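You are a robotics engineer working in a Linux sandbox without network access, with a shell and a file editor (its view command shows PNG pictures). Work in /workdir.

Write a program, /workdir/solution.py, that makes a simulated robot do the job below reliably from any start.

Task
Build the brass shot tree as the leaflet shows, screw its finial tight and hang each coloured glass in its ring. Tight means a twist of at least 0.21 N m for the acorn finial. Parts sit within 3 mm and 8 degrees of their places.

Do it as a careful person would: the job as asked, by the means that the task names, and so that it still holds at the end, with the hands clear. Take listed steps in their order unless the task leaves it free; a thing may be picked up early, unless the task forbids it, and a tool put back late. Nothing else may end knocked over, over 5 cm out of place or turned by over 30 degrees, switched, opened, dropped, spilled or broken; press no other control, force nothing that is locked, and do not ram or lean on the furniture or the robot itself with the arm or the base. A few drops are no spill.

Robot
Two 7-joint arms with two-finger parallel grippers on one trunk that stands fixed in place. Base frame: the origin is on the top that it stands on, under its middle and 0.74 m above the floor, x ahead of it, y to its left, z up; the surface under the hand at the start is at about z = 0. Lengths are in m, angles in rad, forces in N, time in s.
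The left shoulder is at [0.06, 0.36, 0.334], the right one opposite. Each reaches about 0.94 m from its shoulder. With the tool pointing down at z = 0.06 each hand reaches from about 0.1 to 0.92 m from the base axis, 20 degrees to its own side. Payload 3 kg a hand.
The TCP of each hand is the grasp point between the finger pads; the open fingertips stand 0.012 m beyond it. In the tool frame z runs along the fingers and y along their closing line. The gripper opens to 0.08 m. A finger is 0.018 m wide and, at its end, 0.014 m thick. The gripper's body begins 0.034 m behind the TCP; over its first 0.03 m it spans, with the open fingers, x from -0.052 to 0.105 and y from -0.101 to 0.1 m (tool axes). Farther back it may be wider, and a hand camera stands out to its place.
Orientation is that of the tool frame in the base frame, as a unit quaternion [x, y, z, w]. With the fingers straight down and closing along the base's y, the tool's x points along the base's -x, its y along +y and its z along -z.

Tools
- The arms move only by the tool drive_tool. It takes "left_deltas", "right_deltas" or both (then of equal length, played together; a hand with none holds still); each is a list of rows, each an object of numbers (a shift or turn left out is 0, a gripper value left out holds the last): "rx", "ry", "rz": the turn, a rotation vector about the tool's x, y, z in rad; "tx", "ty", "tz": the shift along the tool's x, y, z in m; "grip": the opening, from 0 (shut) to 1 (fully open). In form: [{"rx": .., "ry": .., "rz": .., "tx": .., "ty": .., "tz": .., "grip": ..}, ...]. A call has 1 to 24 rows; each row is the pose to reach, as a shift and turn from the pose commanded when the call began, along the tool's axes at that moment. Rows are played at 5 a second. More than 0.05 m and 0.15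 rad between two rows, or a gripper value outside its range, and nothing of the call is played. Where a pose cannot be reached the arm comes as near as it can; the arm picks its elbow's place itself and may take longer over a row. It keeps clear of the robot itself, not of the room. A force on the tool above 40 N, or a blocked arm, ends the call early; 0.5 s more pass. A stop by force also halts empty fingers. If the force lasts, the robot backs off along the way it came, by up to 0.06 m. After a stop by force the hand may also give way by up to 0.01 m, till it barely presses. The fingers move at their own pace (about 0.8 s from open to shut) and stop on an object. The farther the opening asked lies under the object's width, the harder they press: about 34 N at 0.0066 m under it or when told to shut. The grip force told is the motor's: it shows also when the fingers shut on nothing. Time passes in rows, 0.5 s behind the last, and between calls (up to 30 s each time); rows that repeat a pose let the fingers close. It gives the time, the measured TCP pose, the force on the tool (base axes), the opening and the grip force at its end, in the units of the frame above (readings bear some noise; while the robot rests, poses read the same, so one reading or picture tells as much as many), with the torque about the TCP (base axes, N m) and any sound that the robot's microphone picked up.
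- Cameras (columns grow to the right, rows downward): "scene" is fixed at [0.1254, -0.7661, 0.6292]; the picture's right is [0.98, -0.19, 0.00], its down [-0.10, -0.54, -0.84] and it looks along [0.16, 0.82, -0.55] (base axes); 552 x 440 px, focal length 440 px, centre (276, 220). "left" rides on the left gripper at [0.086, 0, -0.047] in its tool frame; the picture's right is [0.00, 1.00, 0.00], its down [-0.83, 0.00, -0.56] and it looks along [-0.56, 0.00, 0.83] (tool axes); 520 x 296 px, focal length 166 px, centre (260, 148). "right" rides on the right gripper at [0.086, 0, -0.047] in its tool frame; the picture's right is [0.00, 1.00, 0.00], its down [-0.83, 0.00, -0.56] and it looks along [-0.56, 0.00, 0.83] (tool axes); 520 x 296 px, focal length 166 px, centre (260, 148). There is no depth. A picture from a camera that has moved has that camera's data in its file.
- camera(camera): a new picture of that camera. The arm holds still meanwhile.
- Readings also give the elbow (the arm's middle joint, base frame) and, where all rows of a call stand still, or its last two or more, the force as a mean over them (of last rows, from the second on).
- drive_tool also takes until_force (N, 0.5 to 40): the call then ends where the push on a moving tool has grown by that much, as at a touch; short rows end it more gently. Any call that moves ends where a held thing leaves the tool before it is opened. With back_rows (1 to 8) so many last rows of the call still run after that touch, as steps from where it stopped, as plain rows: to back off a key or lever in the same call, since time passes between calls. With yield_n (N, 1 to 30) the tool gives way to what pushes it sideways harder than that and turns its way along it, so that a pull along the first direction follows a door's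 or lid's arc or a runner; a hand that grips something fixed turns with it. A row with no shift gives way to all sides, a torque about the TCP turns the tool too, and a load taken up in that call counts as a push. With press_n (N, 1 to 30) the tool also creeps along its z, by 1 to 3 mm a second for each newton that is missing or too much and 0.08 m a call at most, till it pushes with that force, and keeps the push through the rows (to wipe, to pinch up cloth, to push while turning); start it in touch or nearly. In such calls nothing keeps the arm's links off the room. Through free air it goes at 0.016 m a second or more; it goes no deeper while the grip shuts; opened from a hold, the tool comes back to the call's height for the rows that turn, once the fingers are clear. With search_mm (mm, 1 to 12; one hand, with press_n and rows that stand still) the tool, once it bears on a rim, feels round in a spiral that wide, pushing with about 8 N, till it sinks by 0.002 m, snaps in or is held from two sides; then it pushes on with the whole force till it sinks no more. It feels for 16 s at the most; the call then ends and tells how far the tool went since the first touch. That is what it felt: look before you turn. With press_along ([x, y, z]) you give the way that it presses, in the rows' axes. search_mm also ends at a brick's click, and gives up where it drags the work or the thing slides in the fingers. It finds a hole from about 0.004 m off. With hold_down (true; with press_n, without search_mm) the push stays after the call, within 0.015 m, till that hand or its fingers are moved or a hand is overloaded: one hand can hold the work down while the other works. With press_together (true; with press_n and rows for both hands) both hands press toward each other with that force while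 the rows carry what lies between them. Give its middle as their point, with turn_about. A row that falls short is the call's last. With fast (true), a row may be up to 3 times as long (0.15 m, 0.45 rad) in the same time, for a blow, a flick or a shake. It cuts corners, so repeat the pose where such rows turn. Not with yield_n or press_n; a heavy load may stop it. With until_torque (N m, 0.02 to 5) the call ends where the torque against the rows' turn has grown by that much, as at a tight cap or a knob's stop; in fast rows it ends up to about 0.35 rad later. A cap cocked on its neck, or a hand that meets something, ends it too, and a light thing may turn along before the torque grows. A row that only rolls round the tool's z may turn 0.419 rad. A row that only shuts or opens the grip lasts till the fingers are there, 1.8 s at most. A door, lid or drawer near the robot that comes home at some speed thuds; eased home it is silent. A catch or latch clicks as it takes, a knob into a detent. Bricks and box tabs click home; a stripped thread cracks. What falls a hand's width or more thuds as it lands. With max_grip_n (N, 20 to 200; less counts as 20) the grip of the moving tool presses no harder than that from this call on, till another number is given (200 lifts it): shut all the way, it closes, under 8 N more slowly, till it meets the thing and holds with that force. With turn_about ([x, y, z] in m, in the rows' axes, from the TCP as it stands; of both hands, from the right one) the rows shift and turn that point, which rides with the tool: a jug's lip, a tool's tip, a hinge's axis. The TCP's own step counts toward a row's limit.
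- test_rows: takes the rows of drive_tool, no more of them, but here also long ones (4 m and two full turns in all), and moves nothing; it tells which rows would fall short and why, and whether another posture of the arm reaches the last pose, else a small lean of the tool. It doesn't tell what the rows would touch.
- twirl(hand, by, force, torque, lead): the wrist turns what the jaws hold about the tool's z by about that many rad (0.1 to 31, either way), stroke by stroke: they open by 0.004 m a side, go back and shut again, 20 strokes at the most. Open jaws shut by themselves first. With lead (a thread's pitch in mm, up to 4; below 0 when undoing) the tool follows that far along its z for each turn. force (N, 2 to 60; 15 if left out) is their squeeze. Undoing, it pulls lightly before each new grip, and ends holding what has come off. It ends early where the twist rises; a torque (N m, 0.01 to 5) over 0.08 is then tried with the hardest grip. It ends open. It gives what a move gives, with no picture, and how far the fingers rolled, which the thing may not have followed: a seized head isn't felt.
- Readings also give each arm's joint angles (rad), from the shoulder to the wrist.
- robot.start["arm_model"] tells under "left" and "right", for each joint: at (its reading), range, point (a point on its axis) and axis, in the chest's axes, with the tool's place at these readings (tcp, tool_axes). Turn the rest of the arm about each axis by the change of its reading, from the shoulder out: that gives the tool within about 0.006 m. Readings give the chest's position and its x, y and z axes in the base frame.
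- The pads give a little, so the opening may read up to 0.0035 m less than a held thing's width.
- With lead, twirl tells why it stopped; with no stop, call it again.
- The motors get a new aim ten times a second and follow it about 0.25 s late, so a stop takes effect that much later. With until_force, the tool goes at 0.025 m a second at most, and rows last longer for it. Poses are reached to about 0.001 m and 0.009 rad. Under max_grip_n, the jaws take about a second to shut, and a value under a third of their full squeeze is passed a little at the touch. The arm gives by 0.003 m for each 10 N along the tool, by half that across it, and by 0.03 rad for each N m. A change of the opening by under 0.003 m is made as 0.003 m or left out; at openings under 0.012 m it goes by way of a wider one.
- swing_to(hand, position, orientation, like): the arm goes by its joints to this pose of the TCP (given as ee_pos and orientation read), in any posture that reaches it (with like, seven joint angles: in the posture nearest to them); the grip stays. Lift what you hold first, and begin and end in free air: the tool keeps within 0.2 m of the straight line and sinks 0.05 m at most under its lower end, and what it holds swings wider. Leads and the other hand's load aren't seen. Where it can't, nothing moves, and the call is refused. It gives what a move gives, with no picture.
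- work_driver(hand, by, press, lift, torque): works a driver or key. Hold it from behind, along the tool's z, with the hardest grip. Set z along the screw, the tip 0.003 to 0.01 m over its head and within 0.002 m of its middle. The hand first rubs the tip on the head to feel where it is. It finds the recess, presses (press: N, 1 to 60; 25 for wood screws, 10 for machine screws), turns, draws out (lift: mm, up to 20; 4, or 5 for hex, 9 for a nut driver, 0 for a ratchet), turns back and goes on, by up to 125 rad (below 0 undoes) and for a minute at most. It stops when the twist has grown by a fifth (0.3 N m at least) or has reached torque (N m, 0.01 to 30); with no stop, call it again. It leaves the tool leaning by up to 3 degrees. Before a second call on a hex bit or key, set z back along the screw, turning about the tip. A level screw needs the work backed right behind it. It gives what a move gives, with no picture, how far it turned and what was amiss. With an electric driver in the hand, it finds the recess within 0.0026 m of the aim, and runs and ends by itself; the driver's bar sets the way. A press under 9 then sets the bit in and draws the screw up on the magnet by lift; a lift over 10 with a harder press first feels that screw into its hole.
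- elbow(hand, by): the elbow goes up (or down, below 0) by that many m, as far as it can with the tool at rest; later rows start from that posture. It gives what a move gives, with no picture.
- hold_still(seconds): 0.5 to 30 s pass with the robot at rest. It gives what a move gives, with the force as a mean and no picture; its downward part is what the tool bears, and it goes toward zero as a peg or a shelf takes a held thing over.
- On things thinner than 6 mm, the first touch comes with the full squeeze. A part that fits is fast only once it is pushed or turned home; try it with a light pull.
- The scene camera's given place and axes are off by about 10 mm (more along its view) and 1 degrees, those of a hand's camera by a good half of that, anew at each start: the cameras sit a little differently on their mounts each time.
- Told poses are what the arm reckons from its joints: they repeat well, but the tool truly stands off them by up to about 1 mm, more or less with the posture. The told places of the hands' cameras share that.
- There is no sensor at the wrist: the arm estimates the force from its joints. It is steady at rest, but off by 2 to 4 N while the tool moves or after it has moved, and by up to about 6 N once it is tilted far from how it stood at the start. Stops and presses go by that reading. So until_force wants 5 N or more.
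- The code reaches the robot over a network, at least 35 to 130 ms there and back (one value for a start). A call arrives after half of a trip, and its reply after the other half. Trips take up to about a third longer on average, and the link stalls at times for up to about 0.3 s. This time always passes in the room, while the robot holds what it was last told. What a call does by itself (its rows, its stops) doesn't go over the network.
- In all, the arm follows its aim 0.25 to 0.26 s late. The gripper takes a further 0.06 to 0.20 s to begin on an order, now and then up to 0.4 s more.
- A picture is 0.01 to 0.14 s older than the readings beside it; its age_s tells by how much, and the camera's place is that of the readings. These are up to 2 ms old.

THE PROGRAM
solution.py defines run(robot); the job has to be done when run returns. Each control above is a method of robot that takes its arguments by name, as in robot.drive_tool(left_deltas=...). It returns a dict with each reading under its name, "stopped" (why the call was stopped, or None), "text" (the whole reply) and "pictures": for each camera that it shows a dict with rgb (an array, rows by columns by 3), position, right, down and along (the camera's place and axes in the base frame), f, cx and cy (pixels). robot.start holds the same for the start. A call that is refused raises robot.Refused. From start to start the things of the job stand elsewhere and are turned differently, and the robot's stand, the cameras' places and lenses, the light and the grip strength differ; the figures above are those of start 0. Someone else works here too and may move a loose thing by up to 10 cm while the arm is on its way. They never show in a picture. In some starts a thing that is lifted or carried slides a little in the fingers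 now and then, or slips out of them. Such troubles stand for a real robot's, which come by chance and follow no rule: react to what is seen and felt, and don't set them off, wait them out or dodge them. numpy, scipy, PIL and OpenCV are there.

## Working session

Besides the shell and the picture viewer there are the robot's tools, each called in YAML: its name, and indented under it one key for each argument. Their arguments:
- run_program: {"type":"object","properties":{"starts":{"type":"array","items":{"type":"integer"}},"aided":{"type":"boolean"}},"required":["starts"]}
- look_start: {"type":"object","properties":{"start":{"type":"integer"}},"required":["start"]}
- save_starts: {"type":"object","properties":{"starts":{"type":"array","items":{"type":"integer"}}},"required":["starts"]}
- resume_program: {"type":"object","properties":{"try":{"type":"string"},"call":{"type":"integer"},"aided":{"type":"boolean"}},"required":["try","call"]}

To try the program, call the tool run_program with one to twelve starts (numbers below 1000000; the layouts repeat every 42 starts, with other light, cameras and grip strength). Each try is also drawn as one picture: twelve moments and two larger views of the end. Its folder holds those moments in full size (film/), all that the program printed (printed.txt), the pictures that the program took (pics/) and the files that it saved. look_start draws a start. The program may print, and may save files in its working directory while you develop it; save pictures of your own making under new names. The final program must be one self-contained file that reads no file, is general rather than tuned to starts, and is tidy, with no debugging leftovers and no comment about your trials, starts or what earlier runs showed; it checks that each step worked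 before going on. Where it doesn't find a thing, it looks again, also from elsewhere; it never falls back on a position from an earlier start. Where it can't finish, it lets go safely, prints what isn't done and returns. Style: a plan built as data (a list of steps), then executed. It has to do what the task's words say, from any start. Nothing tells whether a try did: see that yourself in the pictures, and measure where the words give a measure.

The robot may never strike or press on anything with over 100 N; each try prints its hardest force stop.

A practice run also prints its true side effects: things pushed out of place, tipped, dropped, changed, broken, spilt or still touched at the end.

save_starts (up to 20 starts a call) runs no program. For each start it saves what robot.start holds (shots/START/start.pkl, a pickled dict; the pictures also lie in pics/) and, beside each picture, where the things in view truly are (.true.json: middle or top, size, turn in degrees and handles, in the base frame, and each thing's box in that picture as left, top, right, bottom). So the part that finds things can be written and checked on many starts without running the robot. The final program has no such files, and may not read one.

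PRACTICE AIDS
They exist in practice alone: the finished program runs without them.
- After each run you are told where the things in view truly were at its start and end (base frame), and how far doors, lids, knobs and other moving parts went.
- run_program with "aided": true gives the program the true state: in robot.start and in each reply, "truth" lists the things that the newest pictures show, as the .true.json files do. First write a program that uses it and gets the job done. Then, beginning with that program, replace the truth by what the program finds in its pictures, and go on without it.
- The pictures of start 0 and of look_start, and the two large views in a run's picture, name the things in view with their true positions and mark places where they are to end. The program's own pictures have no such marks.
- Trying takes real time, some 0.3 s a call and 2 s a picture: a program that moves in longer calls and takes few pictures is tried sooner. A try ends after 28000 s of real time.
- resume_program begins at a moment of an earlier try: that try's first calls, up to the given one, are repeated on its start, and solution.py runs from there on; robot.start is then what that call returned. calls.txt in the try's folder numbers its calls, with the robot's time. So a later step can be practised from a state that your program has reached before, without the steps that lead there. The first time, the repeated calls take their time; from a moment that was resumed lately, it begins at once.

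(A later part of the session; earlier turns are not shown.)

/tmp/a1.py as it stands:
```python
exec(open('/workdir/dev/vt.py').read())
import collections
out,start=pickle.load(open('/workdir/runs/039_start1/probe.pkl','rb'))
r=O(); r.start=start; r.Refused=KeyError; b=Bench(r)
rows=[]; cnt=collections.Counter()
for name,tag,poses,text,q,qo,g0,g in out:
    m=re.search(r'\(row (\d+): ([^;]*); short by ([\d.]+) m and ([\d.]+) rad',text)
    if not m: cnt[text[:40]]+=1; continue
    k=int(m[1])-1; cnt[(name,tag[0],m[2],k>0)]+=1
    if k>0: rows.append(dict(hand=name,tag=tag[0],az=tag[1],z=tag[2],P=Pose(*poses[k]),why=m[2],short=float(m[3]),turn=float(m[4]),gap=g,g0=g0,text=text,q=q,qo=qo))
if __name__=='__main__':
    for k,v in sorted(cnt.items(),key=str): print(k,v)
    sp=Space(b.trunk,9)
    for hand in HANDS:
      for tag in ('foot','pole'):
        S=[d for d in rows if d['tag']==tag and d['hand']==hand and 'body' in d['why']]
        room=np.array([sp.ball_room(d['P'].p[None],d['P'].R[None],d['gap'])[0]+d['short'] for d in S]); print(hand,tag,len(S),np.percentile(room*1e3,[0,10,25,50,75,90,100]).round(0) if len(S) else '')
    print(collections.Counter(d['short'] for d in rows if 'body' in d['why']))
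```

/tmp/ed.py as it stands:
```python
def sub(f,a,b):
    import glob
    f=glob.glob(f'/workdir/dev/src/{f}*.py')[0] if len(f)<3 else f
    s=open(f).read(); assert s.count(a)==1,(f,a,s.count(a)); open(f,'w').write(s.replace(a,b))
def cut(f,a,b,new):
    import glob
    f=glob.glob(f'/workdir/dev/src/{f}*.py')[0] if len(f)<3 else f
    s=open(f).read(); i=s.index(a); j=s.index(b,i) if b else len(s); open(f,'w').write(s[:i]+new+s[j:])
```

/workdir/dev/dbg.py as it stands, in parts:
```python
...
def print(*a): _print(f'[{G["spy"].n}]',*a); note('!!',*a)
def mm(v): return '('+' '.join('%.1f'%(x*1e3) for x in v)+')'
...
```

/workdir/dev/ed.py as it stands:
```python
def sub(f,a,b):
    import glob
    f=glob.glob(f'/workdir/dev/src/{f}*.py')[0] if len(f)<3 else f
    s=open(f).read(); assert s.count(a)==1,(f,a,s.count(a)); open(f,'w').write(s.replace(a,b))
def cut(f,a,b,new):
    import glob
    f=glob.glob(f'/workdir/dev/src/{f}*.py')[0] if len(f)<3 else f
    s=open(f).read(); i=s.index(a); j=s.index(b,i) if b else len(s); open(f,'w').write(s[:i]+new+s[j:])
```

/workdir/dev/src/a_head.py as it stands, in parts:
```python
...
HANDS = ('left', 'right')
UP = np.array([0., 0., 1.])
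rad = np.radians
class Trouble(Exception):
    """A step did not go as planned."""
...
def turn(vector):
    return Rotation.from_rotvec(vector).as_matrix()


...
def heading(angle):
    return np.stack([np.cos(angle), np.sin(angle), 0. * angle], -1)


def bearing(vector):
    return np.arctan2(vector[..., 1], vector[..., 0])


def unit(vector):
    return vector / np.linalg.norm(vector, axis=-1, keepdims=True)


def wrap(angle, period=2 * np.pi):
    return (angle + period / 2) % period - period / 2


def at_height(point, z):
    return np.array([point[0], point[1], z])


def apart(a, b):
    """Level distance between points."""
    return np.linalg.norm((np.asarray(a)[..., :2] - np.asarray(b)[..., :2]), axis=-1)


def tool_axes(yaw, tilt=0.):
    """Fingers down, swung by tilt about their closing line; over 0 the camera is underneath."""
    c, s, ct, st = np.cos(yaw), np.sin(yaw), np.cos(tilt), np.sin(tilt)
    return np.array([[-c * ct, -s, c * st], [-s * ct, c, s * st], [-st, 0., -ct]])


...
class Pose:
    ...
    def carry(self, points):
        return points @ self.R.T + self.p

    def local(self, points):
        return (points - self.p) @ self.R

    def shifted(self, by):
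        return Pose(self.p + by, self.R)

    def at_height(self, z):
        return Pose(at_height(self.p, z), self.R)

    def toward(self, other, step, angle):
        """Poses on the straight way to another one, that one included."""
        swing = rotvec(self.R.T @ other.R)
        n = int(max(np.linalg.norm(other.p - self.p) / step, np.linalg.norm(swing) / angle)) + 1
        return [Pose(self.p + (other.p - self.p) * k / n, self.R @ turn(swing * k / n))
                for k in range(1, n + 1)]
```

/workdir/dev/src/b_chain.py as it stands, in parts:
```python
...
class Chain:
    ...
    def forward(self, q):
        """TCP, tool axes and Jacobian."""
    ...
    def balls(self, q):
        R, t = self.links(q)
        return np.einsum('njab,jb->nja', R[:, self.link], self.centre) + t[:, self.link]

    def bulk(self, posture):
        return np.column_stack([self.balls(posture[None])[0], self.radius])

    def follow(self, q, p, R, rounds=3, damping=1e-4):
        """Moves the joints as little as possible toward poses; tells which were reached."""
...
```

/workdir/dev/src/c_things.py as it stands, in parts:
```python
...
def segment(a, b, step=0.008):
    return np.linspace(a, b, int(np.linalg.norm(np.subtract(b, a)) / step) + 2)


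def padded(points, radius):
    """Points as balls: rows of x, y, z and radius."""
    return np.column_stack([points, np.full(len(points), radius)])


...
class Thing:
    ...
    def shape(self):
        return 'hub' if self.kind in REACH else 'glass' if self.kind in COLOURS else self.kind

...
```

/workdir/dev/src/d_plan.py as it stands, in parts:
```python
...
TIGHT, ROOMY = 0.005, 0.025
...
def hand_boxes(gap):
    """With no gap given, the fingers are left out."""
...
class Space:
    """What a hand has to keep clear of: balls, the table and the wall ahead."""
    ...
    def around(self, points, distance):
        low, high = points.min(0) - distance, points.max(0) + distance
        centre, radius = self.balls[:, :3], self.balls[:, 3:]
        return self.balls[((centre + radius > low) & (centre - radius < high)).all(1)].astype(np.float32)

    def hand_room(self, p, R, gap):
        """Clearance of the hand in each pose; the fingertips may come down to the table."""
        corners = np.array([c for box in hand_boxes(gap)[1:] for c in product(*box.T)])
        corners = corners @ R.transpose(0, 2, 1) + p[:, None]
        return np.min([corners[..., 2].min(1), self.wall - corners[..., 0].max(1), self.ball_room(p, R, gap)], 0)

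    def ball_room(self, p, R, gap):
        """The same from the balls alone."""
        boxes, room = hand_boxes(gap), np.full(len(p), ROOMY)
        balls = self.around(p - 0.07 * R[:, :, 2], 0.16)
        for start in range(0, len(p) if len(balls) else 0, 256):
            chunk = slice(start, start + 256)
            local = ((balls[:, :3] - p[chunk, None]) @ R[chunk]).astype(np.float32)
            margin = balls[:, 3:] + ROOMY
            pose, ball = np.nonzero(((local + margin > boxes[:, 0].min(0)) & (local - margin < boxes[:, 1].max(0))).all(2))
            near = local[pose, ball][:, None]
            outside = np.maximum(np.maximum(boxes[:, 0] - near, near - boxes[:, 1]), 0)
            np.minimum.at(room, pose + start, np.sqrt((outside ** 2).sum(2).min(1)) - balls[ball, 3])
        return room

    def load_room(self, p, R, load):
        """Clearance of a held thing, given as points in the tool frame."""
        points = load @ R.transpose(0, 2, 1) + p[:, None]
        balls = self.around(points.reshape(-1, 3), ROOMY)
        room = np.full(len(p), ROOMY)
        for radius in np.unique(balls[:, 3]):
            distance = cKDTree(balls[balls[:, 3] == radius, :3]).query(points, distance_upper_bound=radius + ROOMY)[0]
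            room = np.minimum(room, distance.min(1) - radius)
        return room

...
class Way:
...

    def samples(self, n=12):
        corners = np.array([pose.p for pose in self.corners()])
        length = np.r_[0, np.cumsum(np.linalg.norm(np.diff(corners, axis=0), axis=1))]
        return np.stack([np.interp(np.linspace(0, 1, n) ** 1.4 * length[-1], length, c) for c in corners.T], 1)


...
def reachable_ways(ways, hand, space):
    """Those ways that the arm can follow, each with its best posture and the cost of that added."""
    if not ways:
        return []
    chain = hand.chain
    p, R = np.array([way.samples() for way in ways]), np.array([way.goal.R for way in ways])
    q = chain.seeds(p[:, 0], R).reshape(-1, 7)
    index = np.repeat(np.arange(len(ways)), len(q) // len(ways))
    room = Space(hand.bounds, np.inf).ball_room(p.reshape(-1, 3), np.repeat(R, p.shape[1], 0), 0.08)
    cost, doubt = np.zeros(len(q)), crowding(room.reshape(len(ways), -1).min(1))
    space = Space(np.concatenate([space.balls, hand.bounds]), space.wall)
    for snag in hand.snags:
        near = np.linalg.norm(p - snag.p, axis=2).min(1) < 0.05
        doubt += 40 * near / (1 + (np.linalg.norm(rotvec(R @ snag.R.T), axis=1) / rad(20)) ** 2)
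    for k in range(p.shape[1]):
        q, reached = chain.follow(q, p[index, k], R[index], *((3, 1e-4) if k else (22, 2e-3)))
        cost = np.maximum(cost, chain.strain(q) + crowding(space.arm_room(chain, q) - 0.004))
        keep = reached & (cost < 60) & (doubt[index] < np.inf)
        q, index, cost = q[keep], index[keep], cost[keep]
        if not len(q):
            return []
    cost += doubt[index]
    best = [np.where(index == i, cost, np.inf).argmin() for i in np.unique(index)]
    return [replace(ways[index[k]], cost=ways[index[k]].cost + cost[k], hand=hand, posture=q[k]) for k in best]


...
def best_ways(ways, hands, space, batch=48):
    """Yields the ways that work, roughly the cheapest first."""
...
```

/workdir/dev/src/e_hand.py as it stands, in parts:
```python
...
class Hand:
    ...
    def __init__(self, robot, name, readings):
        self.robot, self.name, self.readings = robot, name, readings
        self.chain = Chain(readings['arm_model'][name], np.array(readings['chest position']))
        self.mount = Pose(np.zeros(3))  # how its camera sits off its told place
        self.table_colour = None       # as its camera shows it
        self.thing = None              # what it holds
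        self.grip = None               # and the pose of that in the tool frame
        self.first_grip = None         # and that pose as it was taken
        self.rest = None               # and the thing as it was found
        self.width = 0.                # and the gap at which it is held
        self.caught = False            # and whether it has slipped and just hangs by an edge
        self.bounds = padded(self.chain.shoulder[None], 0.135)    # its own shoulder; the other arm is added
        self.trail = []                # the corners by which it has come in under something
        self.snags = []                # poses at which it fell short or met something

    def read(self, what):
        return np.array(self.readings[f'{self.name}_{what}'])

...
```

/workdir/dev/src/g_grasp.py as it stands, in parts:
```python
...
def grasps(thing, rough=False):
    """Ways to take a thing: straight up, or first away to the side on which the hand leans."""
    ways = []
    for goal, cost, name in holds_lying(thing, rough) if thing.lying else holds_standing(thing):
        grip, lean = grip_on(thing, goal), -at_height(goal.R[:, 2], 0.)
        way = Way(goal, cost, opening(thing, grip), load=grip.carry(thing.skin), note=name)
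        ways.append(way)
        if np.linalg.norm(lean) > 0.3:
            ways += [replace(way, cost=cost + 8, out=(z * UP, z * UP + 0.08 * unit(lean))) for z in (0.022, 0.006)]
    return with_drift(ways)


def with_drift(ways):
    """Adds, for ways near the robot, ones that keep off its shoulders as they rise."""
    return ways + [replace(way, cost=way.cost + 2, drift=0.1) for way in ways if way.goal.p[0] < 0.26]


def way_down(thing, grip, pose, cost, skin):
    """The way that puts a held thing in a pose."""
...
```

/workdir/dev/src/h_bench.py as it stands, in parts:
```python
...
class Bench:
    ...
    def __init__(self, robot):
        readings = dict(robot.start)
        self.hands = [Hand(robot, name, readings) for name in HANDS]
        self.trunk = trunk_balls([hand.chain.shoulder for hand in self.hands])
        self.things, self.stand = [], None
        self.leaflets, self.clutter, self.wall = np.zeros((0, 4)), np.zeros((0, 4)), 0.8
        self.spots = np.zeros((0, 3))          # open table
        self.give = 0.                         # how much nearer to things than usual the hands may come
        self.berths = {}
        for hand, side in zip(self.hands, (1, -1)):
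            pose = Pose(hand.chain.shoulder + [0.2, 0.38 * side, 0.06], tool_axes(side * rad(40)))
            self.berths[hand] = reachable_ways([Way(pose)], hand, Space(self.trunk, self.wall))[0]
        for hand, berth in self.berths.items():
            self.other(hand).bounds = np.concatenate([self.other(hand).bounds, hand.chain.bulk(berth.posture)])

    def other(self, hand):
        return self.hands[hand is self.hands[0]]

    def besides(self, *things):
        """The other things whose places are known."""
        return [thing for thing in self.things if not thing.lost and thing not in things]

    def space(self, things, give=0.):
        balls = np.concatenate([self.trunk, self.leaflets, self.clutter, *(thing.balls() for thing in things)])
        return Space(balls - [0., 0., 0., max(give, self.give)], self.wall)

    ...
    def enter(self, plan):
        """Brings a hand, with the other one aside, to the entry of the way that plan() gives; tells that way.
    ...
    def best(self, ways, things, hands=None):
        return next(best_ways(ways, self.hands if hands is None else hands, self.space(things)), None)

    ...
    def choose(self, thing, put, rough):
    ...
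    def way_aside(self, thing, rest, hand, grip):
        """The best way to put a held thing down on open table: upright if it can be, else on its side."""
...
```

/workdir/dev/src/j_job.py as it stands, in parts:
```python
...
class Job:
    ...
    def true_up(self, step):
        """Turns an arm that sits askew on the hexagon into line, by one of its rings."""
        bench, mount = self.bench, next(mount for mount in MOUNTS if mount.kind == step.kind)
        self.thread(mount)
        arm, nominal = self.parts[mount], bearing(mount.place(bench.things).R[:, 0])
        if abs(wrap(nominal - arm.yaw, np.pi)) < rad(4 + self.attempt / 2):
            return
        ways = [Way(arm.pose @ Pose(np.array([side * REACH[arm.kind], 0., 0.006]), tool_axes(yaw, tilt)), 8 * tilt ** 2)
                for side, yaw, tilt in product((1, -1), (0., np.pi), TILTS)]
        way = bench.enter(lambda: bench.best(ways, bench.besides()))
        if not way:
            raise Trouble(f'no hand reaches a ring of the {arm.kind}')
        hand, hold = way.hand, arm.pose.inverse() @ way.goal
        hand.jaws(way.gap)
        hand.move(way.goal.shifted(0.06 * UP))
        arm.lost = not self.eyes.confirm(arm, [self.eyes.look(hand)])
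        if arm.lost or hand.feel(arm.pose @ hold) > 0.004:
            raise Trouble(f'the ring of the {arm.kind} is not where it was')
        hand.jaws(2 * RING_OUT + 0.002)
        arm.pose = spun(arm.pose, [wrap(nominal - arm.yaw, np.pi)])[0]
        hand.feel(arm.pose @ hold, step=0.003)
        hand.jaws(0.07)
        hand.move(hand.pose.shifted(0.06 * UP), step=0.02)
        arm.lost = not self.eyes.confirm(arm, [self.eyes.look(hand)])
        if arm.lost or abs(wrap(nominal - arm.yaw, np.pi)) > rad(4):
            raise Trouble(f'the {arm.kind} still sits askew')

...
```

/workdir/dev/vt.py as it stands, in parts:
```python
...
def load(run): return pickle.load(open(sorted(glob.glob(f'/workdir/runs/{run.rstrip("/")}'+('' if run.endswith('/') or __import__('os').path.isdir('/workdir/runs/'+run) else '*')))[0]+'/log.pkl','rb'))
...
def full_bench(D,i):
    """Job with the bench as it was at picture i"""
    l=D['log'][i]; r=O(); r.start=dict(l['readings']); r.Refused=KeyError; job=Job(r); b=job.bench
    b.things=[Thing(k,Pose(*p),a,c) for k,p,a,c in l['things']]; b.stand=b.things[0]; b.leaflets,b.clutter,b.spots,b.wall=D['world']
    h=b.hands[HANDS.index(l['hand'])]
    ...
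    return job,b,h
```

```bash
cd /workdir/dev; cat > /tmp/a2.py <<'EOF'
__name__='x'; exec(open('/tmp/a1.py').read())
def pts(gap):
    out=[]
    for i,bx in enumerate(hand_boxes(gap)):
        g=np.stack(np.meshgrid(*[np.linspace(a,c,max(2,int((c-a)/0.006)+1)) for a,c in bx.T]),-1).reshape(-1,3); out.append(np.column_stack([g,np.full(len(g),i)]))
    return np.concatenate(out)
c=np.array([0.06,-0.36,0]); L=[]
for d in rows:
    if d['tag']=='foot' and 'body' in d['why']:
        H=pts(d['gap']); P=d['P'].shifted(heading(d['az'])*d['short']); W=P.carry(H[:,:3]); r=apart(W,c)+ (W[:,2]-0.14).clip(0)*1.0; k=r.argmin()
        L.append((int(H[k,3]),W[k,2],'%s box %d local %s r %.0f az %.0f z %.0f gap %.0f/%.0f tilt %.0f'%(d['hand'][0],H[k,3],mm(H[k,:3]),r[k]*1e3,np.degrees(bearing(W[k]-c)),W[k,2]*1e3,d['gap']*1e3,d['g0']*1e3,np.degrees(np.arcsin(-P.R[2,0])))))
for l in sorted(L): print(l[2])
EOF
python /tmp/a2.py
```

```text
r box 0 local (9.0 55.0 12.0) r 91 az 17 z 50 gap 80/40 tilt -54
r box 0 local (9.0 12.2 12.0) r 100 az 75 z 51 gap 80/64 tilt -58
l box 0 local (9.0 35.0 12.0) r 106 az 54 z 52 gap 40/40 tilt -62
l box 0 local (-9.0 55.0 12.0) r 105 az 52 z 83 gap 80/40 tilt 25
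l box 0 local (9.0 3.2 12.0) r 104 az 46 z 93 gap 40/40 tilt -63
r box 0 local (9.0 22.3 12.0) r 104 az 64 z 137 gap 40/40 tilt -42
r box 0 local (9.0 55.0 12.0) r 209 az 65 z 191 gap 80/64 tilt -15
r box 0 local (9.0 -55.0 12.0) r 196 az 32 z 191 gap 80/64 tilt -18
r box 0 local (9.0 28.6 12.0) r 197 az 38 z 192 gap 40/40 tilt -23
r box 2 local (24.0 104.0 -60.0) r 105 az 55 z 58 gap 80/40 tilt 32
l box 2 local (-24.0 104.0 -53.5) r 101 az 24 z 59 gap 40/40 tilt -57
l box 2 local (24.0 -104.0 -34.0) r 96 az 52 z 61 gap 80/64 tilt -22
l box 2 local (-24.0 -104.0 -34.0) r 93 az 61 z 61 gap 64/64 tilt 23
r box 2 local (24.0 -104.0 -34.0) r 90 az 3 z 61 gap 40/40 tilt -46
r box 2 local (24.0 104.0 -34.0) r 90 az 83 z 62 gap 80/64 tilt -32
l box 2 local (24.0 -104.0 -34.0) r 95 az 33 z 86 gap 64/64 tilt -64
l box 2 local (0.0 104.0 -40.5) r 102 az 29 z 86 gap 40/40 tilt -26
l box 2 local (24.0 -104.0 -34.0) r 95 az 26 z 87 gap 80/64 tilt -63
r box 2 local (24.0 -104.0 -34.0) r 97 az 50 z 88 gap 80/40 tilt -61
l box 2 local (6.0 -104.0 -40.5) r 105 az 28 z 89 gap 40/40 tilt 9
l box 2 local (24.0 -104.0 -34.0) r 94 az 26 z 89 gap 80/64 tilt -54
l box 2 local (-24.0 -91.8 -34.0) r 100 az 116 z 90 gap 80/40 tilt 20
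l box 2 local (-24.0 -104.0 -34.0) r 93 az 50 z 91 gap 64/64 tilt 22
r box 2 local (-24.0 -104.0 -34.0) r 110 az -10 z 92 gap 64/64 tilt 31
l box 2 local (24.0 -104.0 -34.0) r 101 az 77 z 92 gap 64/64 tilt -39
l box 2 local (24.0 104.0 -34.0) r 90 az 89 z 92 gap 40/40 tilt -38
l box 2 local (24.0 -104.0 -34.0) r 95 az 55 z 92 gap 64/64 tilt -33
r box 2 local (24.0 104.0 -34.0) r 95 az 56 z 92 gap 40/40 tilt -37
r box 2 local (-24.0 -104.0 -34.0) r 93 az 61 z 92 gap 40/40 tilt 35
r box 2 local (0.0 104.0 -60.0) r 102 az 52 z 94 gap 80/40 tilt -42
r box 2 local (18.0 -104.0 -53.5) r 99 az 91 z 98 gap 64/64 tilt 13
l box 2 local (-24.0 104.0 -34.0) r 95 az 40 z 128 gap 64/64 tilt 12
l box 2 local (0.0 -104.0 -40.5) r 101 az 88 z 130 gap 64/64 tilt -6
l box 2 local (24.0 -104.0 -34.0) r 93 az 21 z 131 gap 40/40 tilt -24
r box 2 local (24.0 -104.0 -34.0) r 241 az 6 z 235 gap 64/64 tilt -3
r box 3 local (-9.0 104.0 -90.0) r 103 az 79 z 57 gap 64/64 tilt -60
r box 3 local (-33.0 104.0 -120.0) r 88 az 13 z 76 gap 80/40 tilt -62
l box 3 local (-33.0 104.0 -66.0) r 100 az 50 z 80 gap 40/40 tilt -40
r box 3 local (33.0 104.0 -60.0) r 91 az 64 z 82 gap 80/40 tilt -5
l box 3 local (-33.0 104.0 -60.0) r 89 az -7 z 84 gap 64/64 tilt 8
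l box 3 local (-33.0 -104.0 -60.0) r 89 az 26 z 85 gap 40/40 tilt 11
r box 3 local (33.0 -104.0 -60.0) r 88 az -28 z 85 gap 64/64 tilt -12
r box 3 local (-33.0 104.0 -60.0) r 92 az 2 z 86 gap 64/64 tilt 15
r box 3 local (-33.0 104.0 -120.0) r 99 az 57 z 88 gap 40/40 tilt -57
l box 3 local (-27.0 104.0 -120.0) r 92 az 26 z 88 gap 40/40 tilt -44
r box 3 local (-27.0 104.0 -102.0) r 100 az 28 z 96 gap 40/40 tilt -29
l box 3 local (-33.0 104.0 -120.0) r 92 az 74 z 102 gap 64/64 tilt -34
r box 3 local (33.0 -104.0 -120.0) r 99 az 31 z 104 gap 80/64 tilt 32
l box 3 local (-33.0 104.0 -120.0) r 97 az 53 z 106 gap 80/64 tilt -48
r box 3 local (-15.0 -104.0 -114.0) r 97 az 33 z 109 gap 40/40 tilt -32
l box 3 local (-15.0 104.0 -66.0) r 101 az 72 z 109 gap 80/64 tilt -17
l box 3 local (-33.0 -104.0 -60.0) r 92 az 78 z 115 gap 80/40 tilt 12
l box 3 local (33.0 104.0 -60.0) r 97 az 54 z 117 gap 40/40 tilt -15
l box 3 local (-33.0 -104.0 -60.0) r 96 az 5 z 117 gap 64/64 tilt 17
l box 3 local (-33.0 -104.0 -120.0) r 83 az 35 z 128 gap 80/40 tilt -15
l box 3 local (3.0 104.0 -78.0) r 103 az 47 z 128 gap 40/40 tilt -9
l box 3 local (15.0 104.0 -78.0) r 101 az 86 z 129 gap 80/64 tilt -17
l box 3 local (33.0 -104.0 -120.0) r 82 az 51 z 129 gap 80/64 tilt 13
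l box 3 local (15.0 104.0 -78.0) r 102 az 31 z 129 gap 40/40 tilt -16
l box 3 local (-21.0 -104.0 -78.0) r 103 az 49 z 130 gap 40/40 tilt 25
r box 3 local (-33.0 -104.0 -120.0) r 88 az 115 z 131 gap 40/40 tilt -12
l box 3 local (-33.0 104.0 -84.0) r 101 az 65 z 134 gap 80/40 tilt 1
l box 3 local (-15.0 -104.0 -60.0) r 104 az 61 z 136 gap 40/40 tilt -28
r box 3 local (-33.0 -104.0 -120.0) r 89 az 14 z 137 gap 80/64 tilt -5
l box 3 local (27.0 -104.0 -114.0) r 96 az 7 z 137 gap 64/64 tilt 29
r box 3 local (-33.0 104.0 -120.0) r 92 az -8 z 138 gap 64/64 tilt -2
l box 3 local (-33.0 104.0 -90.0) r 97 az 36 z 139 gap 80/40 tilt -1
l box 3 local (-33.0 -104.0 -90.0) r 89 az 53 z 140 gap 64/64 tilt -0
l box 3 local (-33.0 -104.0 -90.0) r 89 az 94 z 140 gap 64/64 tilt -0
r box 4 local (-53.0 22.0 -43.0) r 100 az 40 z 66 gap 64/64 tilt 3
l box 4 local (-53.0 -22.0 -43.0) r 98 az 5 z 67 gap 40/40 tilt 5
r box 4 local (-53.0 22.0 -43.0) r 117 az 11 z 70 gap 80/64 tilt 8
l box 4 local (-53.0 -15.7 -43.0) r 103 az 78 z 104 gap 64/64 tilt 13
l box 4 local (-53.0 15.7 -43.0) r 105 az 9 z 106 gap 64/64 tilt 16
r box 4 local (-53.0 -22.0 -43.0) r 213 az 25 z 136 gap 80/40 tilt 4
l box 4 local (-53.0 22.0 -43.0) r 100 az 86 z 141 gap 40/40 tilt 9
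r box 5 local (107.0 18.0 -85.0) r 126 az 57 z 77 gap 64/64 tilt 27
r box 5 local (107.0 -18.0 -85.0) r 134 az 70 z 79 gap 64/64 tilt 26
r box 5 local (107.0 -18.0 -85.0) r 101 az 59 z 83 gap 64/64 tilt 11
r box 5 local (107.0 18.0 -85.0) r 120 az 18 z 92 gap 40/40 tilt 21
l box 5 local (107.0 -18.0 -85.0) r 114 az 67 z 101 gap 80/40 tilt 16
r box 5 local (107.0 -18.0 -85.0) r 117 az 75 z 102 gap 80/40 tilt 16
l box 5 local (107.0 18.0 -45.0) r 102 az 10 z 103 gap 80/40 tilt -4
r box 5 local (107.0 -18.0 -85.0) r 110 az 25 z 110 gap 80/64 tilt 13
r box 5 local (107.0 18.0 -85.0) r 102 az 44 z 118 gap 40/40 tilt 9
r box 5 local (107.0 -18.0 -45.0) r 91 az 57 z 125 gap 40/40 tilt -42
r box 5 local (107.0 18.0 -85.0) r 101 az 79 z 127 gap 40/40 tilt 4
r box 5 local (107.0 18.0 -45.0) r 92 az 19 z 127 gap 80/40 tilt -44
r box 5 local (107.0 18.0 -85.0) r 102 az 81 z 127 gap 64/64 tilt 4
r box 5 local (107.0 -18.0 -85.0) r 102 az 14 z 128 gap 64/64 tilt 4
l box 5 local (107.0 18.0 -45.0) r 91 az 7 z 129 gap 40/40 tilt -47
r box 5 local (107.0 18.0 -45.0) r 93 az 37 z 130 gap 40/40 tilt -49
r box 5 local (107.0 -18.0 -45.0) r 93 az 88 z 131 gap 80/40 tilt -21
r box 5 local (107.0 18.0 -85.0) r 100 az 14 z 132 gap 40/40 tilt 2
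l box 5 local (107.0 -18.0 -71.7) r 107 az 19 z 137 gap 64/64 tilt 13
l box 5 local (107.0 -18.0 -45.0) r 92 az 102 z 137 gap 80/40 tilt -26
l box 5 local (107.0 18.0 -45.0) r 93 az 23 z 138 gap 40/40 tilt -27
l box 5 local (107.0 -18.0 -45.0) r 99 az 64 z 138 gap 40/40 tilt -2
r box 5 local (107.0 -18.0 -45.0) r 92 az 2 z 140 gap 64/64 tilt -28
l box 5 local (82.3 18.0 -45.0) r 105 az 52 z 142 gap 80/40 tilt -49
r box 5 local (107.0 18.0 -45.0) r 200 az -4 z 193 gap 64/64 tilt -4
r box 7 local (-45.0 45.0 -150.9) r 92 az 38 z 141 gap 80/64 tilt -23
r box 8 local (75.0 80.0 -105.0) r 98 az 80 z 133 gap 64/64 tilt -7
r box 8 local (75.0 80.0 -105.0) r 88 az 30 z 139 gap 64/64 tilt -13
```

```bash
cd /workdir/dev; cat > /tmp/a3.py <<'EOF'
__name__='x'; exec(open('/tmp/a1.py').read())
c=np.array([0.06,-0.36,0])
S=[d for d in rows if d['tag']=='foot' and 'body' in d['why']]
def dist(d,rho,top,lo=0.):
    P=d['P']; axis=P.local(segment(c+lo*UP,c+top*UP,0.004)); B=hand_boxes(d['gap']).astype(float); mid=B.mean(1); half=((B[:,1]-B[:,0])/2); r=np.minimum(rho,half.min(1))
    o=(np.abs(axis[:,None]-mid)-(half-r[:,None])).clip(0); D=np.linalg.norm(o,axis=2)-r
    return D.min()+d['short'],D.min(0).argmin()
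for top in (0.1,0.14,0.2,0.25):
  for rho in (0,0.012,0.018,0.024,0.033):
    A=np.array([dist(d,rho,top) for d in S]); k=A[:,0]<0.125; a=A[k,0]*1e3
    print(top,rho,k.sum(),np.percentile(a,[0,10,50,90,100]).round(0),' by box',[(int(i),round(float(np.median(a[A[k,1]==i]))),round(float(a[A[k,1]==i].std()),1)) for i in np.unique(A[k,1])])
EOF
python /tmp/a3.py
```

```text
0.1 0 96 [ 86.  91. 100. 106. 120.]  by box [(0, 106, 5.9), (2, 100, 4.5), (3, 93, 4.6), (4, 104, 6.2), (5, 102, 6.8), (7, 100, 0.0)]
0.1 0.012 95 [ 91.  96. 103. 110. 124.]  by box [(0, 109, 5.0), (2, 102, 2.9), (3, 97, 4.3), (4, 107, 5.7), (5, 107, 5.5), (7, 104, 0.0)]
0.1 0.018 94 [ 93.  98. 104. 112. 123.]  by box [(0, 109, 5.0), (2, 103, 3.2), (3, 99, 4.7), (4, 110, 5.7), (5, 110, 4.4), (7, 105, 0.0)]
0.1 0.024 94 [ 95.  98. 104. 113. 123.]  by box [(0, 109, 5.0), (2, 102, 3.1), (3, 102, 5.4), (4, 112, 5.6), (5, 110, 4.4), (7, 107, 0.0)]
0.1 0.033 94 [ 96.  99. 104. 113. 123.]  by box [(0, 109, 5.0), (2, 102, 3.2), (3, 103, 6.0), (4, 112, 5.6), (5, 110, 4.4), (7, 110, 0.0)]
0.14 0 97 [ 82.  90.  98. 105. 123.]  by box [(0, 104, 5.6), (2, 99, 4.8), (3, 93, 5.2), (4, 101, 5.9), (5, 101, 8.6), (7, 86, 0.0), (8, 99, 14.3)]
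0.14 0.012 96 [ 89.  94. 101. 107. 124.]  by box [(0, 107, 4.5), (2, 102, 2.4), (3, 97, 4.5), (4, 106, 4.9), (5, 105, 7.1), (7, 92, 0.0), (8, 102, 12.3)]
0.14 0.018 94 [ 92.  97. 103. 110. 123.]  by box [(0, 108, 4.4), (2, 102, 2.8), (3, 99, 4.4), (4, 108, 5.1), (5, 107, 5.8), (7, 102, 6.2), (8, 102, 3.2)]
0.14 0.024 94 [ 94.  98. 103. 110. 123.]  by box [(0, 108, 4.4), (2, 102, 2.6), (3, 101, 4.9), (4, 111, 4.7), (5, 107, 5.8), (7, 99, 0.0), (8, 104, 2.9)]
0.14 0.033 94 [ 95.  99. 103. 110. 123.]  by box [(0, 108, 4.4), (2, 102, 2.8), (3, 102, 5.6), (4, 111, 4.7), (5, 107, 5.8), (7, 104, 0.0), (8, 104, 2.9)]
0.2 0 98 [ 82.  89.  97. 105. 122.]  by box [(0, 104, 6.9), (2, 100, 4.9), (3, 93, 5.2), (4, 101, 6.0), (5, 99, 8.5), (7, 84, 0.0), (8, 109, 14.1)]
0.2 0.012 97 [ 87.  94. 101. 107. 124.]  by box [(0, 107, 5.6), (2, 102, 2.6), (3, 98, 4.5), (4, 105, 5.0), (5, 102, 8.4), (7, 91, 0.0), (8, 103, 10.4)]
0.2 0.018 96 [ 90.  96. 103. 110. 125.]  by box [(0, 106, 4.8), (2, 102, 2.9), (3, 100, 4.3), (4, 108, 4.5), (5, 106, 7.7), (7, 95, 0.0), (8, 105, 10.1)]
0.2 0.024 95 [ 90.  98. 103. 110. 123.]  by box [(0, 107, 4.7), (2, 102, 2.7), (3, 101, 4.7), (4, 110, 4.8), (5, 106, 7.7), (7, 99, 0.0), (8, 106, 2.8)]
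0.2 0.033 95 [ 90.  99. 103. 110. 123.]  by box [(0, 107, 4.7), (2, 102, 2.8), (3, 102, 5.6), (4, 110, 4.8), (5, 106, 7.7), (7, 104, 0.0), (8, 106, 2.8)]
0.25 0 99 [ 69.  89.  97. 105. 122.]  by box [(0, 104, 6.9), (2, 101, 6.2), (3, 93, 5.2), (4, 101, 6.0), (5, 98, 9.6), (7, 84, 0.0), (8, 109, 14.1)]
0.25 0.012 97 [ 76.  94. 101. 107. 124.]  by box [(0, 107, 5.6), (2, 102, 2.7), (3, 99, 4.3), (4, 105, 5.0), (5, 102, 9.3), (7, 91, 0.0), (8, 103, 10.5)]
0.25 0.018 96 [ 79.  96. 103. 110. 125.]  by box [(0, 106, 4.8), (2, 102, 2.9), (3, 100, 4.3), (4, 108, 4.8), (5, 105, 8.6), (7, 101, 6.4), (8, 105, 10.1)]
0.25 0.024 95 [ 79.  97. 103. 110. 123.]  by box [(0, 107, 4.7), (2, 102, 2.7), (3, 101, 4.7), (4, 110, 4.8), (5, 105, 8.6), (7, 99, 0.0), (8, 106, 2.8)]
0.25 0.033 95 [ 79.  98. 103. 110. 123.]  by box [(0, 107, 4.7), (2, 102, 2.8), (3, 103, 5.5), (4, 110, 4.8), (5, 105, 8.6), (7, 104, 0.0), (8, 106, 2.8)]
```

```bash
cd /workdir/dev; cat > /tmp/a4.py <<'EOF'
exec(open('/workdir/dev/vt.py').read())
c=np.array([0.06,-0.36,0])
def foot(P,gap,rho=0.024):
    axis=P.local(segment(c,c+0.14*UP,0.005)); B=hand_boxes(gap).astype(float); mid=B.mean(1); half=((B[:,1]-B[:,0])/2); r=np.minimum(rho,half.min(1))
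    o=(np.abs(axis[:,None]-mid)-(half-r[:,None])).clip(0); D=np.linalg.norm(o,axis=2)-r; D[:,:2]-=0.005
    return D.min()-0.102
D=load('038_start1'); job,b,h=full_bench(D,len(D['log'])-1); t=min((t for t in b.things if t.kind=='green glass'),key=lambda t:apart(t.middle,c)); sp=Space(b.clutter,9)
for name,z,off,roll,gap in (('plain',.049,0,0,.064),('high',.055,0,0,.064),('off+',.049,.012,0,.08),('off-',.049,-.012,0,.08),('high off+',.055,.012,0,.08),('high off-',.055,-.012,0,.08),('roll+',.049,0,10,.07),('roll-',.049,0,-10,.07)):
    out=[]
    for yaw in range(-180,180,5):
        for tilt in range(-66,40,6):
            R=tool_axes(rad(yaw),rad(tilt))@turn([rad(roll),0,0]); P=Pose(at_height(t.middle,z)+off*R[:,1],R); f=foot(P,gap)
            if f>0:
                r=sp.hand_room(P.p[None],R[None],gap)[0]
                if r>-0.002: out.append((round(min(f+0.002,r)*1e3),yaw,tilt,round(f*1e3),round(r*1e3)))
    print(name,len(out),sorted(out)[::-1][:6])
EOF
python /tmp/a4.py
```

```text
plain 5 [(2, -165, 24, 0, 6), (2, -170, 30, 0, 4), (2, -170, 24, 0, 11), (0, -160, 24, 0, 0), (0, -165, 30, 3, 0)]
high 6 [(2, -160, 24, 0, 5), (2, -165, 30, 3, 2), (2, -165, 24, 0, 9), (2, -170, 30, 0, 9), (2, -170, 24, 0, 16), (-1, -155, 24, 0, -1)]
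off+ 9 [(5, 45, -54, 4, 5), (5, 45, -60, 4, 5), (3, 50, -54, 1, 7), (3, 50, -60, 1, 6), (3, 50, -66, 1, 3), (2, 45, -66, 4, 2)]
off- 15 [(6, -165, 24, 4, 8), (5, -135, 36, 5, 5), (5, -135, 30, 5, 5), (4, -130, 36, 2, 7), (4, -130, 30, 2, 7), (3, -160, 24, 3, 3)]
high off+ 10 [(5, 45, -54, 4, 5), (5, 45, -60, 4, 5), (5, 45, -66, 4, 5), (3, 50, -54, 1, 8), (3, 50, -60, 1, 8), (3, 50, -66, 1, 7)]
high off- 19 [(6, -165, 24, 4, 12), (5, -135, 36, 5, 5), (5, -135, 30, 5, 5), (5, -160, 24, 3, 7), (5, -165, 30, 3, 5), (4, -130, 36, 2, 8)]
roll+ 0 []
roll- 17 [(7, -165, 30, 6, 7), (5, -165, 24, 3, 12), (5, -170, 30, 3, 10), (5, -170, 24, 3, 18), (4, -135, 30, 2, 4), (4, -160, 24, 2, 7)]
```

```bash
cd /workdir/dev; sed -e "s/^for name,z,off,roll,gap in .*/for name,z,off,roll,gap in (('wall+',.051,.0222,0,.022),('wall-',.051,-.0222,0,.022),('wall+ high',.056,.0222,0,.022),('wall- high',.056,-.0222,0,.022)):/" /tmp/a4.py > /tmp/a5.py; python /tmp/a5.py
```

```text
wall+ 23 [(8, 40, -60, 6, 9), (7, 40, -54, 5, 11), (7, -5, -42, 5, 8), (6, 45, -60, 4, 13), (6, 45, -66, 4, 11), (6, 40, -66, 6, 6)]
wall- 56 [(14, 75, -60, 12, 25), (14, 75, -66, 12, 20), (13, 70, -48, 11, 13), (13, 70, -54, 11, 15), (13, 70, -60, 11, 18), (13, 70, -66, 11, 19)]
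wall+ high 27 [(8, 40, -54, 6, 11), (8, 40, -60, 6, 11), (8, 40, -66, 6, 10), (8, -5, -42, 6, 12), (6, 45, -54, 4, 15), (6, 45, -60, 4, 15)]
wall- high 59 [(14, 75, -60, 12, 25), (14, 75, -66, 12, 25), (13, 70, -48, 11, 16), (13, 70, -54, 11, 18), (13, 70, -60, 11, 20), (13, 70, -66, 11, 21)]
```

```bash
cd /workdir/dev; cat > /tmp/a6.py <<'EOF'
__name__='x'; exec(open('/tmp/a1.py').read())
def rdist(P,gap,balls,rho=0.024):
    c=P.local(balls[:,:3]); B=hand_boxes(gap).astype(float); mid=B.mean(1); half=((B[:,1]-B[:,0])/2); r=np.minimum(rho,half.min(1))
    o=(np.abs(c[:,None]-mid)-(half-r[:,None])).clip(0); D=np.linalg.norm(o,axis=2)-r-balls[:,3:]
    return D.min(),np.unravel_index(D.argmin(),D.shape)
def posture(d):
    ch=b.hands[HANDS.index(d['hand'])].chain; q=np.array(d['q'])[None]; p,R,_=ch.forward(q); P=Pose(p[0],R[0])
    first=d['P'].shifted(heading(d['az'])*(0.27-apart(d['P'].p,np.array([0.06,-0.36,0]) if d['tag']=='foot' else np.zeros(3))))
    for X in P.toward(first,0.02,0.1)+first.toward(d['P'],0.02,0.1): q,ok=ch.follow(q,X.p[None],X.R[None],3,1e-3)
    return ch,q[0]
L=[]
for d in rows:
    ch,q=posture(d); own=ch.bulk(q)[8:]
    if 'other' in d['why']:
        ob=b.hands[1-HANDS.index(d['hand'])].chain.bulk(np.array(d['qo'])); x,k=rdist(d['P'],d['gap'],ob); A=np.linalg.norm(own[:,None,:3]-ob[:,:3],axis=2)-own[:,None,3]-ob[:,3]; ka=np.unravel_index(A.argmin(),A.shape)
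        L.append(('other',x<A.min(),'hand %.0f ball %d box %d | arm %.0f own %d other %d'%((x+d['short'])*1e3,*k,(A.min()+d['short'])*1e3,ka[0]+8,ka[1])))
    elif 'body' in d['why'] and d['tag']=='foot':
        c=np.array([0.06,-0.36,0]); x,k=rdist(d['P'],d['gap'],padded(segment(c,c+0.14*UP,0.005),0.102))
        if x+d['short']>0.014:
            col=padded(segment(c,c+0.334*UP,0.01),0.); x2,k2=rdist(d['P'],d['gap'],col); A=np.linalg.norm(own[:,None,:3]-col[:,:3],axis=2)-own[:,None,3]; ka=np.unravel_index(A.argmin(),A.shape)
            L.append(('body',0,'%s hand-col %.0f at z %.0f box %d | arm %.0f own %d z %.0f'%(d['hand'],(x2+d['short'])*1e3,col[k2[0],2]*1e3,k2[1],(A.min()+d['short'])*1e3,ka[0]+8,col[ka[1],2]*1e3)))
for l in sorted(L): print(*l)
EOF
python /tmp/a6.py
```

```text
body 0 left hand-col 123 at z 88 box 5 | arm 122 own 21 z 295
body 0 right hand-col 119 at z 98 box 5 | arm 148 own 18 z 246
body 0 right hand-col 121 at z 88 box 4 | arm 143 own 18 z 246
body 0 right hand-col 126 at z 147 box 8 | arm 81 own 16 z 206
body 0 right hand-col 127 at z 246 box 2 | arm 162 own 18 z 334
body 0 right hand-col 127 at z 88 box 5 | arm 143 own 18 z 236
body 0 right hand-col 129 at z 334 box 8 | arm 168 own 18 z 334
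body 0 right hand-col 130 at z 138 box 8 | arm 126 own 18 z 206
body 0 right hand-col 146 at z 167 box 7 | arm 116 own 17 z 196
body 0 right hand-col 149 at z 246 box 2 | arm 168 own 18 z 334
body 0 right hand-col 150 at z 206 box 5 | arm 163 own 17 z 334
body 0 right hand-col 216 at z 177 box 3 | arm 158 own 17 z 314
body 0 right hand-col 86 at z 295 box 5 | arm 166 own 18 z 334
other False hand 106 ball 6 box 7 | arm -10 own 16 other 4
other False hand 11 ball 6 box 5 | arm -9 own 16 other 4
other False hand 22 ball 6 box 3 | arm 17 own 20 other 4
other False hand 24 ball 4 box 7 | arm 13 own 20 other 4
other False hand 26 ball 6 box 3 | arm 5 own 16 other 4
other False hand 26 ball 6 box 4 | arm 19 own 16 other 4
other False hand 28 ball 4 box 7 | arm 22 own 20 other 4
other False hand 29 ball 4 box 7 | arm -5 own 16 other 4
other False hand 32 ball 4 box 7 | arm 15 own 16 other 4
other False hand 32 ball 6 box 5 | arm -3 own 16 other 4
other False hand 34 ball 4 box 3 | arm 23 own 16 other 4
other False hand 38 ball 4 box 7 | arm 17 own 20 other 4
other False hand 40 ball 6 box 8 | arm 20 own 21 other 4
other False hand 43 ball 4 box 3 | arm -2 own 16 other 4
other False hand 44 ball 4 box 8 | arm 1 own 16 other 4
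other False hand 46 ball 6 box 3 | arm -3 own 16 other 4
other False hand 50 ball 6 box 5 | arm -3 own 16 other 4
other False hand 53 ball 6 box 8 | arm 12 own 21 other 4
other False hand 56 ball 4 box 7 | arm 19 own 21 other 4
other False hand 58 ball 6 box 7 | arm 11 own 21 other 4
other False hand 61 ball 6 box 7 | arm -13 own 16 other 6
other False hand 61 ball 6 box 7 | arm -25 own 16 other 6
other False hand 62 ball 6 box 7 | arm -15 own 16 other 4
other False hand 63 ball 6 box 3 | arm 10 own 21 other 4
other False hand 63 ball 6 box 7 | arm 6 own 21 other 4
other False hand 63 ball 6 box 8 | arm 33 own 16 other 4
other False hand 64 ball 6 box 3 | arm 10 own 16 other 4
other False hand 69 ball 6 box 7 | arm 4 own 21 other 4
other False hand 70 ball 6 box 3 | arm -6 own 16 other 4
other False hand 71 ball 6 box 3 | arm 10 own 16 other 4
other False hand 72 ball 6 box 3 | arm 8 own 16 other 4
other False hand 73 ball 6 box 7 | arm -7 own 21 other 6
other False hand 75 ball 6 box 7 | arm 2 own 21 other 4
other False hand 76 ball 4 box 7 | arm 19 own 21 other 4
other False hand 76 ball 6 box 7 | arm 0 own 21 other 4
other False hand 78 ball 6 box 7 | arm 1 own 21 other 4
other False hand 81 ball 6 box 7 | arm -0 own 21 other 4
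other False hand 84 ball 6 box 8 | arm -12 own 16 other 6
other False hand 87 ball 6 box 7 | arm 1 own 21 other 4
other False hand 87 ball 6 box 8 | arm -2 own 16 other 6
other False hand 89 ball 6 box 7 | arm 0 own 21 other 4
other False hand 90 ball 6 box 3 | arm -11 own 16 other 4
other False hand 90 ball 6 box 7 | arm -15 own 16 other 6
other False hand 92 ball 6 box 3 | arm -8 own 16 other 4
other False hand 92 ball 6 box 8 | arm 5 own 16 other 6
other False hand 93 ball 6 box 3 | arm 5 own 16 other 4
other True hand -1 ball 4 box 3 | arm 33 own 22 other 4
other True hand -1 ball 6 box 3 | arm 26 own 20 other 4
other True hand -3 ball 4 box 8 | arm 18 own 22 other 4
other True hand -3 ball 6 box 3 | arm 11 own 20 other 4
other True hand -8 ball 6 box 2 | arm 33 own 16 other 4
other True hand 10 ball 6 box 3 | arm 12 own 20 other 4
other True hand 11 ball 4 box 5 | arm 92 own 16 other 4
other True hand 13 ball 4 box 3 | arm 51 own 22 other 4
other True hand 13 ball 4 box 3 | arm 62 own 22 other 4
other True hand 13 ball 4 box 4 | arm 38 own 22 other 4
other True hand 2 ball 6 box 3 | arm 11 own 20 other 4
other True hand 20 ball 4 box 3 | arm 71 own 22 other 4
other True hand 21 ball 4 box 3 | arm 63 own 22 other 4
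other True hand 3 ball 6 box 8 | arm 44 own 20 other 4
other True hand 7 ball 4 box 3 | arm 53 own 22 other 4
other True hand 9 ball 4 box 5 | arm 19 own 16 other 4
other True hand 9 ball 4 box 8 | arm 32 own 22 other 4
```

```bash
cd /workdir/dev; python - <<'EOF'
from ed import *
cut('d','    def ball_room(self, p, R, gap):','    def load_room','''    def ball_room(self, p, R, gap, rounding=0.):
        """The same from the balls alone; the hand's edges may be taken as rounded."""
        boxes, room = hand_boxes(gap), np.full(len(p), ROOMY)
        bevel = np.minimum(rounding, np.ptp(boxes, axis=1).min(1) / 2)
        low, high = boxes[:, 0] + bevel[:, None], boxes[:, 1] - bevel[:, None]
        balls = self.around(p - 0.07 * R[:, :, 2], 0.16)
        for start in range(0, len(p) if len(balls) else 0, 256):
            chunk = slice(start, start + 256)
            local = ((balls[:, :3] - p[chunk, None]) @ R[chunk]).astype(np.float32)
            margin = balls[:, 3:] + ROOMY
            within = (local + margin > boxes[:, 0].min(0)) & (local - margin < boxes[:, 1].max(0))
            pose, ball = np.nonzero(within.all(2))
            near = local[pose, ball][:, None]
            outside = np.maximum(np.maximum(low - near, near - high), 0)
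            np.minimum.at(room, pose + start, (np.sqrt((outside ** 2).sum(2)) - bevel).min(1) - balls[ball, 3])
        return room

''')
sub('d','''    if not ways:
        return []
    chain = hand.chain
''','''    ways = [way for way in ways if not any(map(way.same_as, hand.refused))]
    if not ways:
        return []
    chain, gap = hand.chain, min(way.gap for way in ways)
''')
sub('d',"np.repeat(R, p.shape[1], 0), 0.08)","np.repeat(R, p.shape[1], 0), gap, 0.024)")
sub('d','''    def samples(self, n=12):''','''    def same_as(self, other):
        return (np.allclose(self.goal.p, other.goal.p, atol=0.002) and np.allclose(self.goal.R, other.goal.R, atol=0.03)
                and np.allclose(self.samples(), other.samples(), atol=0.002))

    def samples(self, n=12):''')
sub('e',"""        self.snags = []                # poses at which it fell short or met something
""","""        self.snags = []                # poses at which it fell short or met something
        self.refused = []              # ways that the robot could not follow
""")
sub('e',"padded(self.chain.shoulder[None], 0.135)    # its own shoulder; the other arm is added","padded(self.chain.shoulder[None], 0.138)    # where the robot won't let it go")
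cut('h','''        for hand, berth in self.berths.items():''','    def other(','''        feet = [segment(at_height(hand.chain.shoulder, 0.), at_height(hand.chain.shoulder, 0.14), 0.02) for hand in self.hands]
        for hand, berth in self.berths.items():
            parked = hand.chain.bulk(berth.posture) + [0., 0., 0., 0.006]
            self.other(hand).bounds = np.concatenate([self.other(hand).bounds, padded(np.concatenate(feet), 0.097), parked])

''')
sub('h','''                return way
        return None
''','''                return way
            way.hand.refused.append(way)
        return None
''')
sub('g','way.goal.p[0] < 0.26','way.goal.p[0] < 0.32')
sub('g','''        ways.append(way)
        if np.linalg.norm(lean) > 0.3:
            ways += [replace(way, cost=cost + 8, out=(z * UP, z * UP + 0.08 * unit(lean))) for z in (0.022, 0.006)]
''','''        alike = [way] + [replace(way, goal=goal.shifted(side * goal.R[:, 1]), cost=cost + 14, gap=min(way.gap + 0.024, 0.08))
                         for side in (0.0125, -0.0125) if rough]
        ways += alike
        if np.linalg.norm(lean) > 0.3:
            ways += [replace(way, cost=way.cost + 8, out=(z * UP, z * UP + 0.08 * unit(lean)))
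                     for way, z in product(alike, (0.022, 0.006))]
''')
sub('g','''    """Ways to take a thing: straight up, or first away to the side on which the hand leans."""''','''    """Ways to take a thing: straight up, or first away to the side on which the hand leans.

    In rough ways the hand may also stand off its middle, so that one finger pushes it toward the other."""''')
sub('j','way = bench.enter(lambda: bench.best(ways, bench.besides()))\n        if not way:\n            raise Trouble(f\'no hand reaches a ring','way = bench.enter(lambda: bench.best(ways, bench.besides(arm)))\n        if not way:\n            raise Trouble(f\'no hand reaches a ring')
sub('j','rad(4 + self.attempt / 2)','rad(4 + self.attempt)')
EOF
grep -n "rough=True" src/*.py
cat > /tmp/d7.py <<'EOF'
exec(open('/workdir/dev/vt.py').read())
key=lambda w:(w.hand.name,round(wrap(np.degrees(bearing(w.goal.R[:,1]))-90,360)),round(np.degrees(np.arcsin(-w.goal.R[2,0]))),len(w.out),w.drift,w.gap,round(w.cost))
for run,kind,near in (('038_start1','green glass',(0.168,-0.293)),('038_start10','finial',(0.279,-0.337))):
    D=load(run); job,b,h=full_bench(D,len(D['log'])-1)
    t=min((t for t in b.things if t.kind==kind),key=lambda t:apart(t.middle,np.array(near)))
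    for give in (0,0.003):
        b.give=give; t0=time.time(); print(run,give,[key(w) for w in islice(best_ways(grasps(t,True),b.hands,b.space(b.besides(t))),8)],time.time()-t0)
        rest=replace(t); t0=time.time(); w=b.choose(t,lambda hand,grip:b.way_aside(t,rest,hand,grip),True); print('   choose',w and key(w),time.time()-t0)
EOF
python /tmp/d7.py
```

```text
src/j_job.py:113:                way = self.bench.best(grasps(thing, rough=True), tree)
038_start1 0 [('left', -135, 36, 0, 0.1, 0.08, 30), ('left', -165, 24, 0, 0.1, 0.08, 34), ('left', -135, 36, 2, 0.0, 0.08, 37), ('left', -135, 36, 2, 0.0, 0.08, 37), ('left', -135, 36, 2, 0.1, 0.08, 39), ('left', -135, 36, 2, 0.1, 0.08, 39)] 1.3913817405700684
   choose ('left', -135, 36, 0, 0.1, 0.08, 30) 1.842139482498169
038_start1 0.003 [('left', -135, 36, 0, 0.1, 0.08, 28), ('left', -165, 24, 0, 0.1, 0.08, 32), ('left', -135, 36, 2, 0.0, 0.08, 35), ('left', -135, 36, 2, 0.0, 0.08, 35), ('left', 45, -62, 0, 0.1, 0.08, 36), ('left', -135, 36, 2, 0.1, 0.08, 37), ('left', -135, 36, 2, 0.1, 0.08, 37), ('right', 45, -62, 0, 0.1, 0.08, 39)] 2.4706389904022217
   choose ('left', -135, 36, 0, 0.1, 0.08, 28) 2.882596492767334
038_start10 0 [('left', -95, 24, 0, 0.1, np.float64(0.06), 19), ('left', -95, 12, 0, 0.1, np.float64(0.06), 19), ('left', -80, 12, 0, 0.1, np.float64(0.054), 20), ('left', -80, 24, 0, 0.1, np.float64(0.054), 20), ('left', -95, 24, 0, 0.1, 0.08, 35), ('left', -95, 12, 0, 0.1, 0.08, 38)] 1.7544353008270264
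   choose ('left', -95, 12, 0, 0.1, np.float64(0.06), 19) 3.6874606609344482
038_start10 0.003 [('left', -95, 24, 0, 0.1, np.float64(0.06), 17), ('left', -95, 12, 0, 0.1, np.float64(0.06), 17), ('left', -80, 12, 0, 0.1, np.float64(0.054), 17), ('left', -80, 24, 0, 0.1, np.float64(0.054), 18), ('left', -95, 24, 0, 0.1, 0.08, 33), ('left', -95, 12, 0, 0.1, 0.08, 36)] 1.5020368099212646
   choose ('left', -95, 12, 0, 0.1, np.float64(0.06), 17) 3.2051069736480713
```

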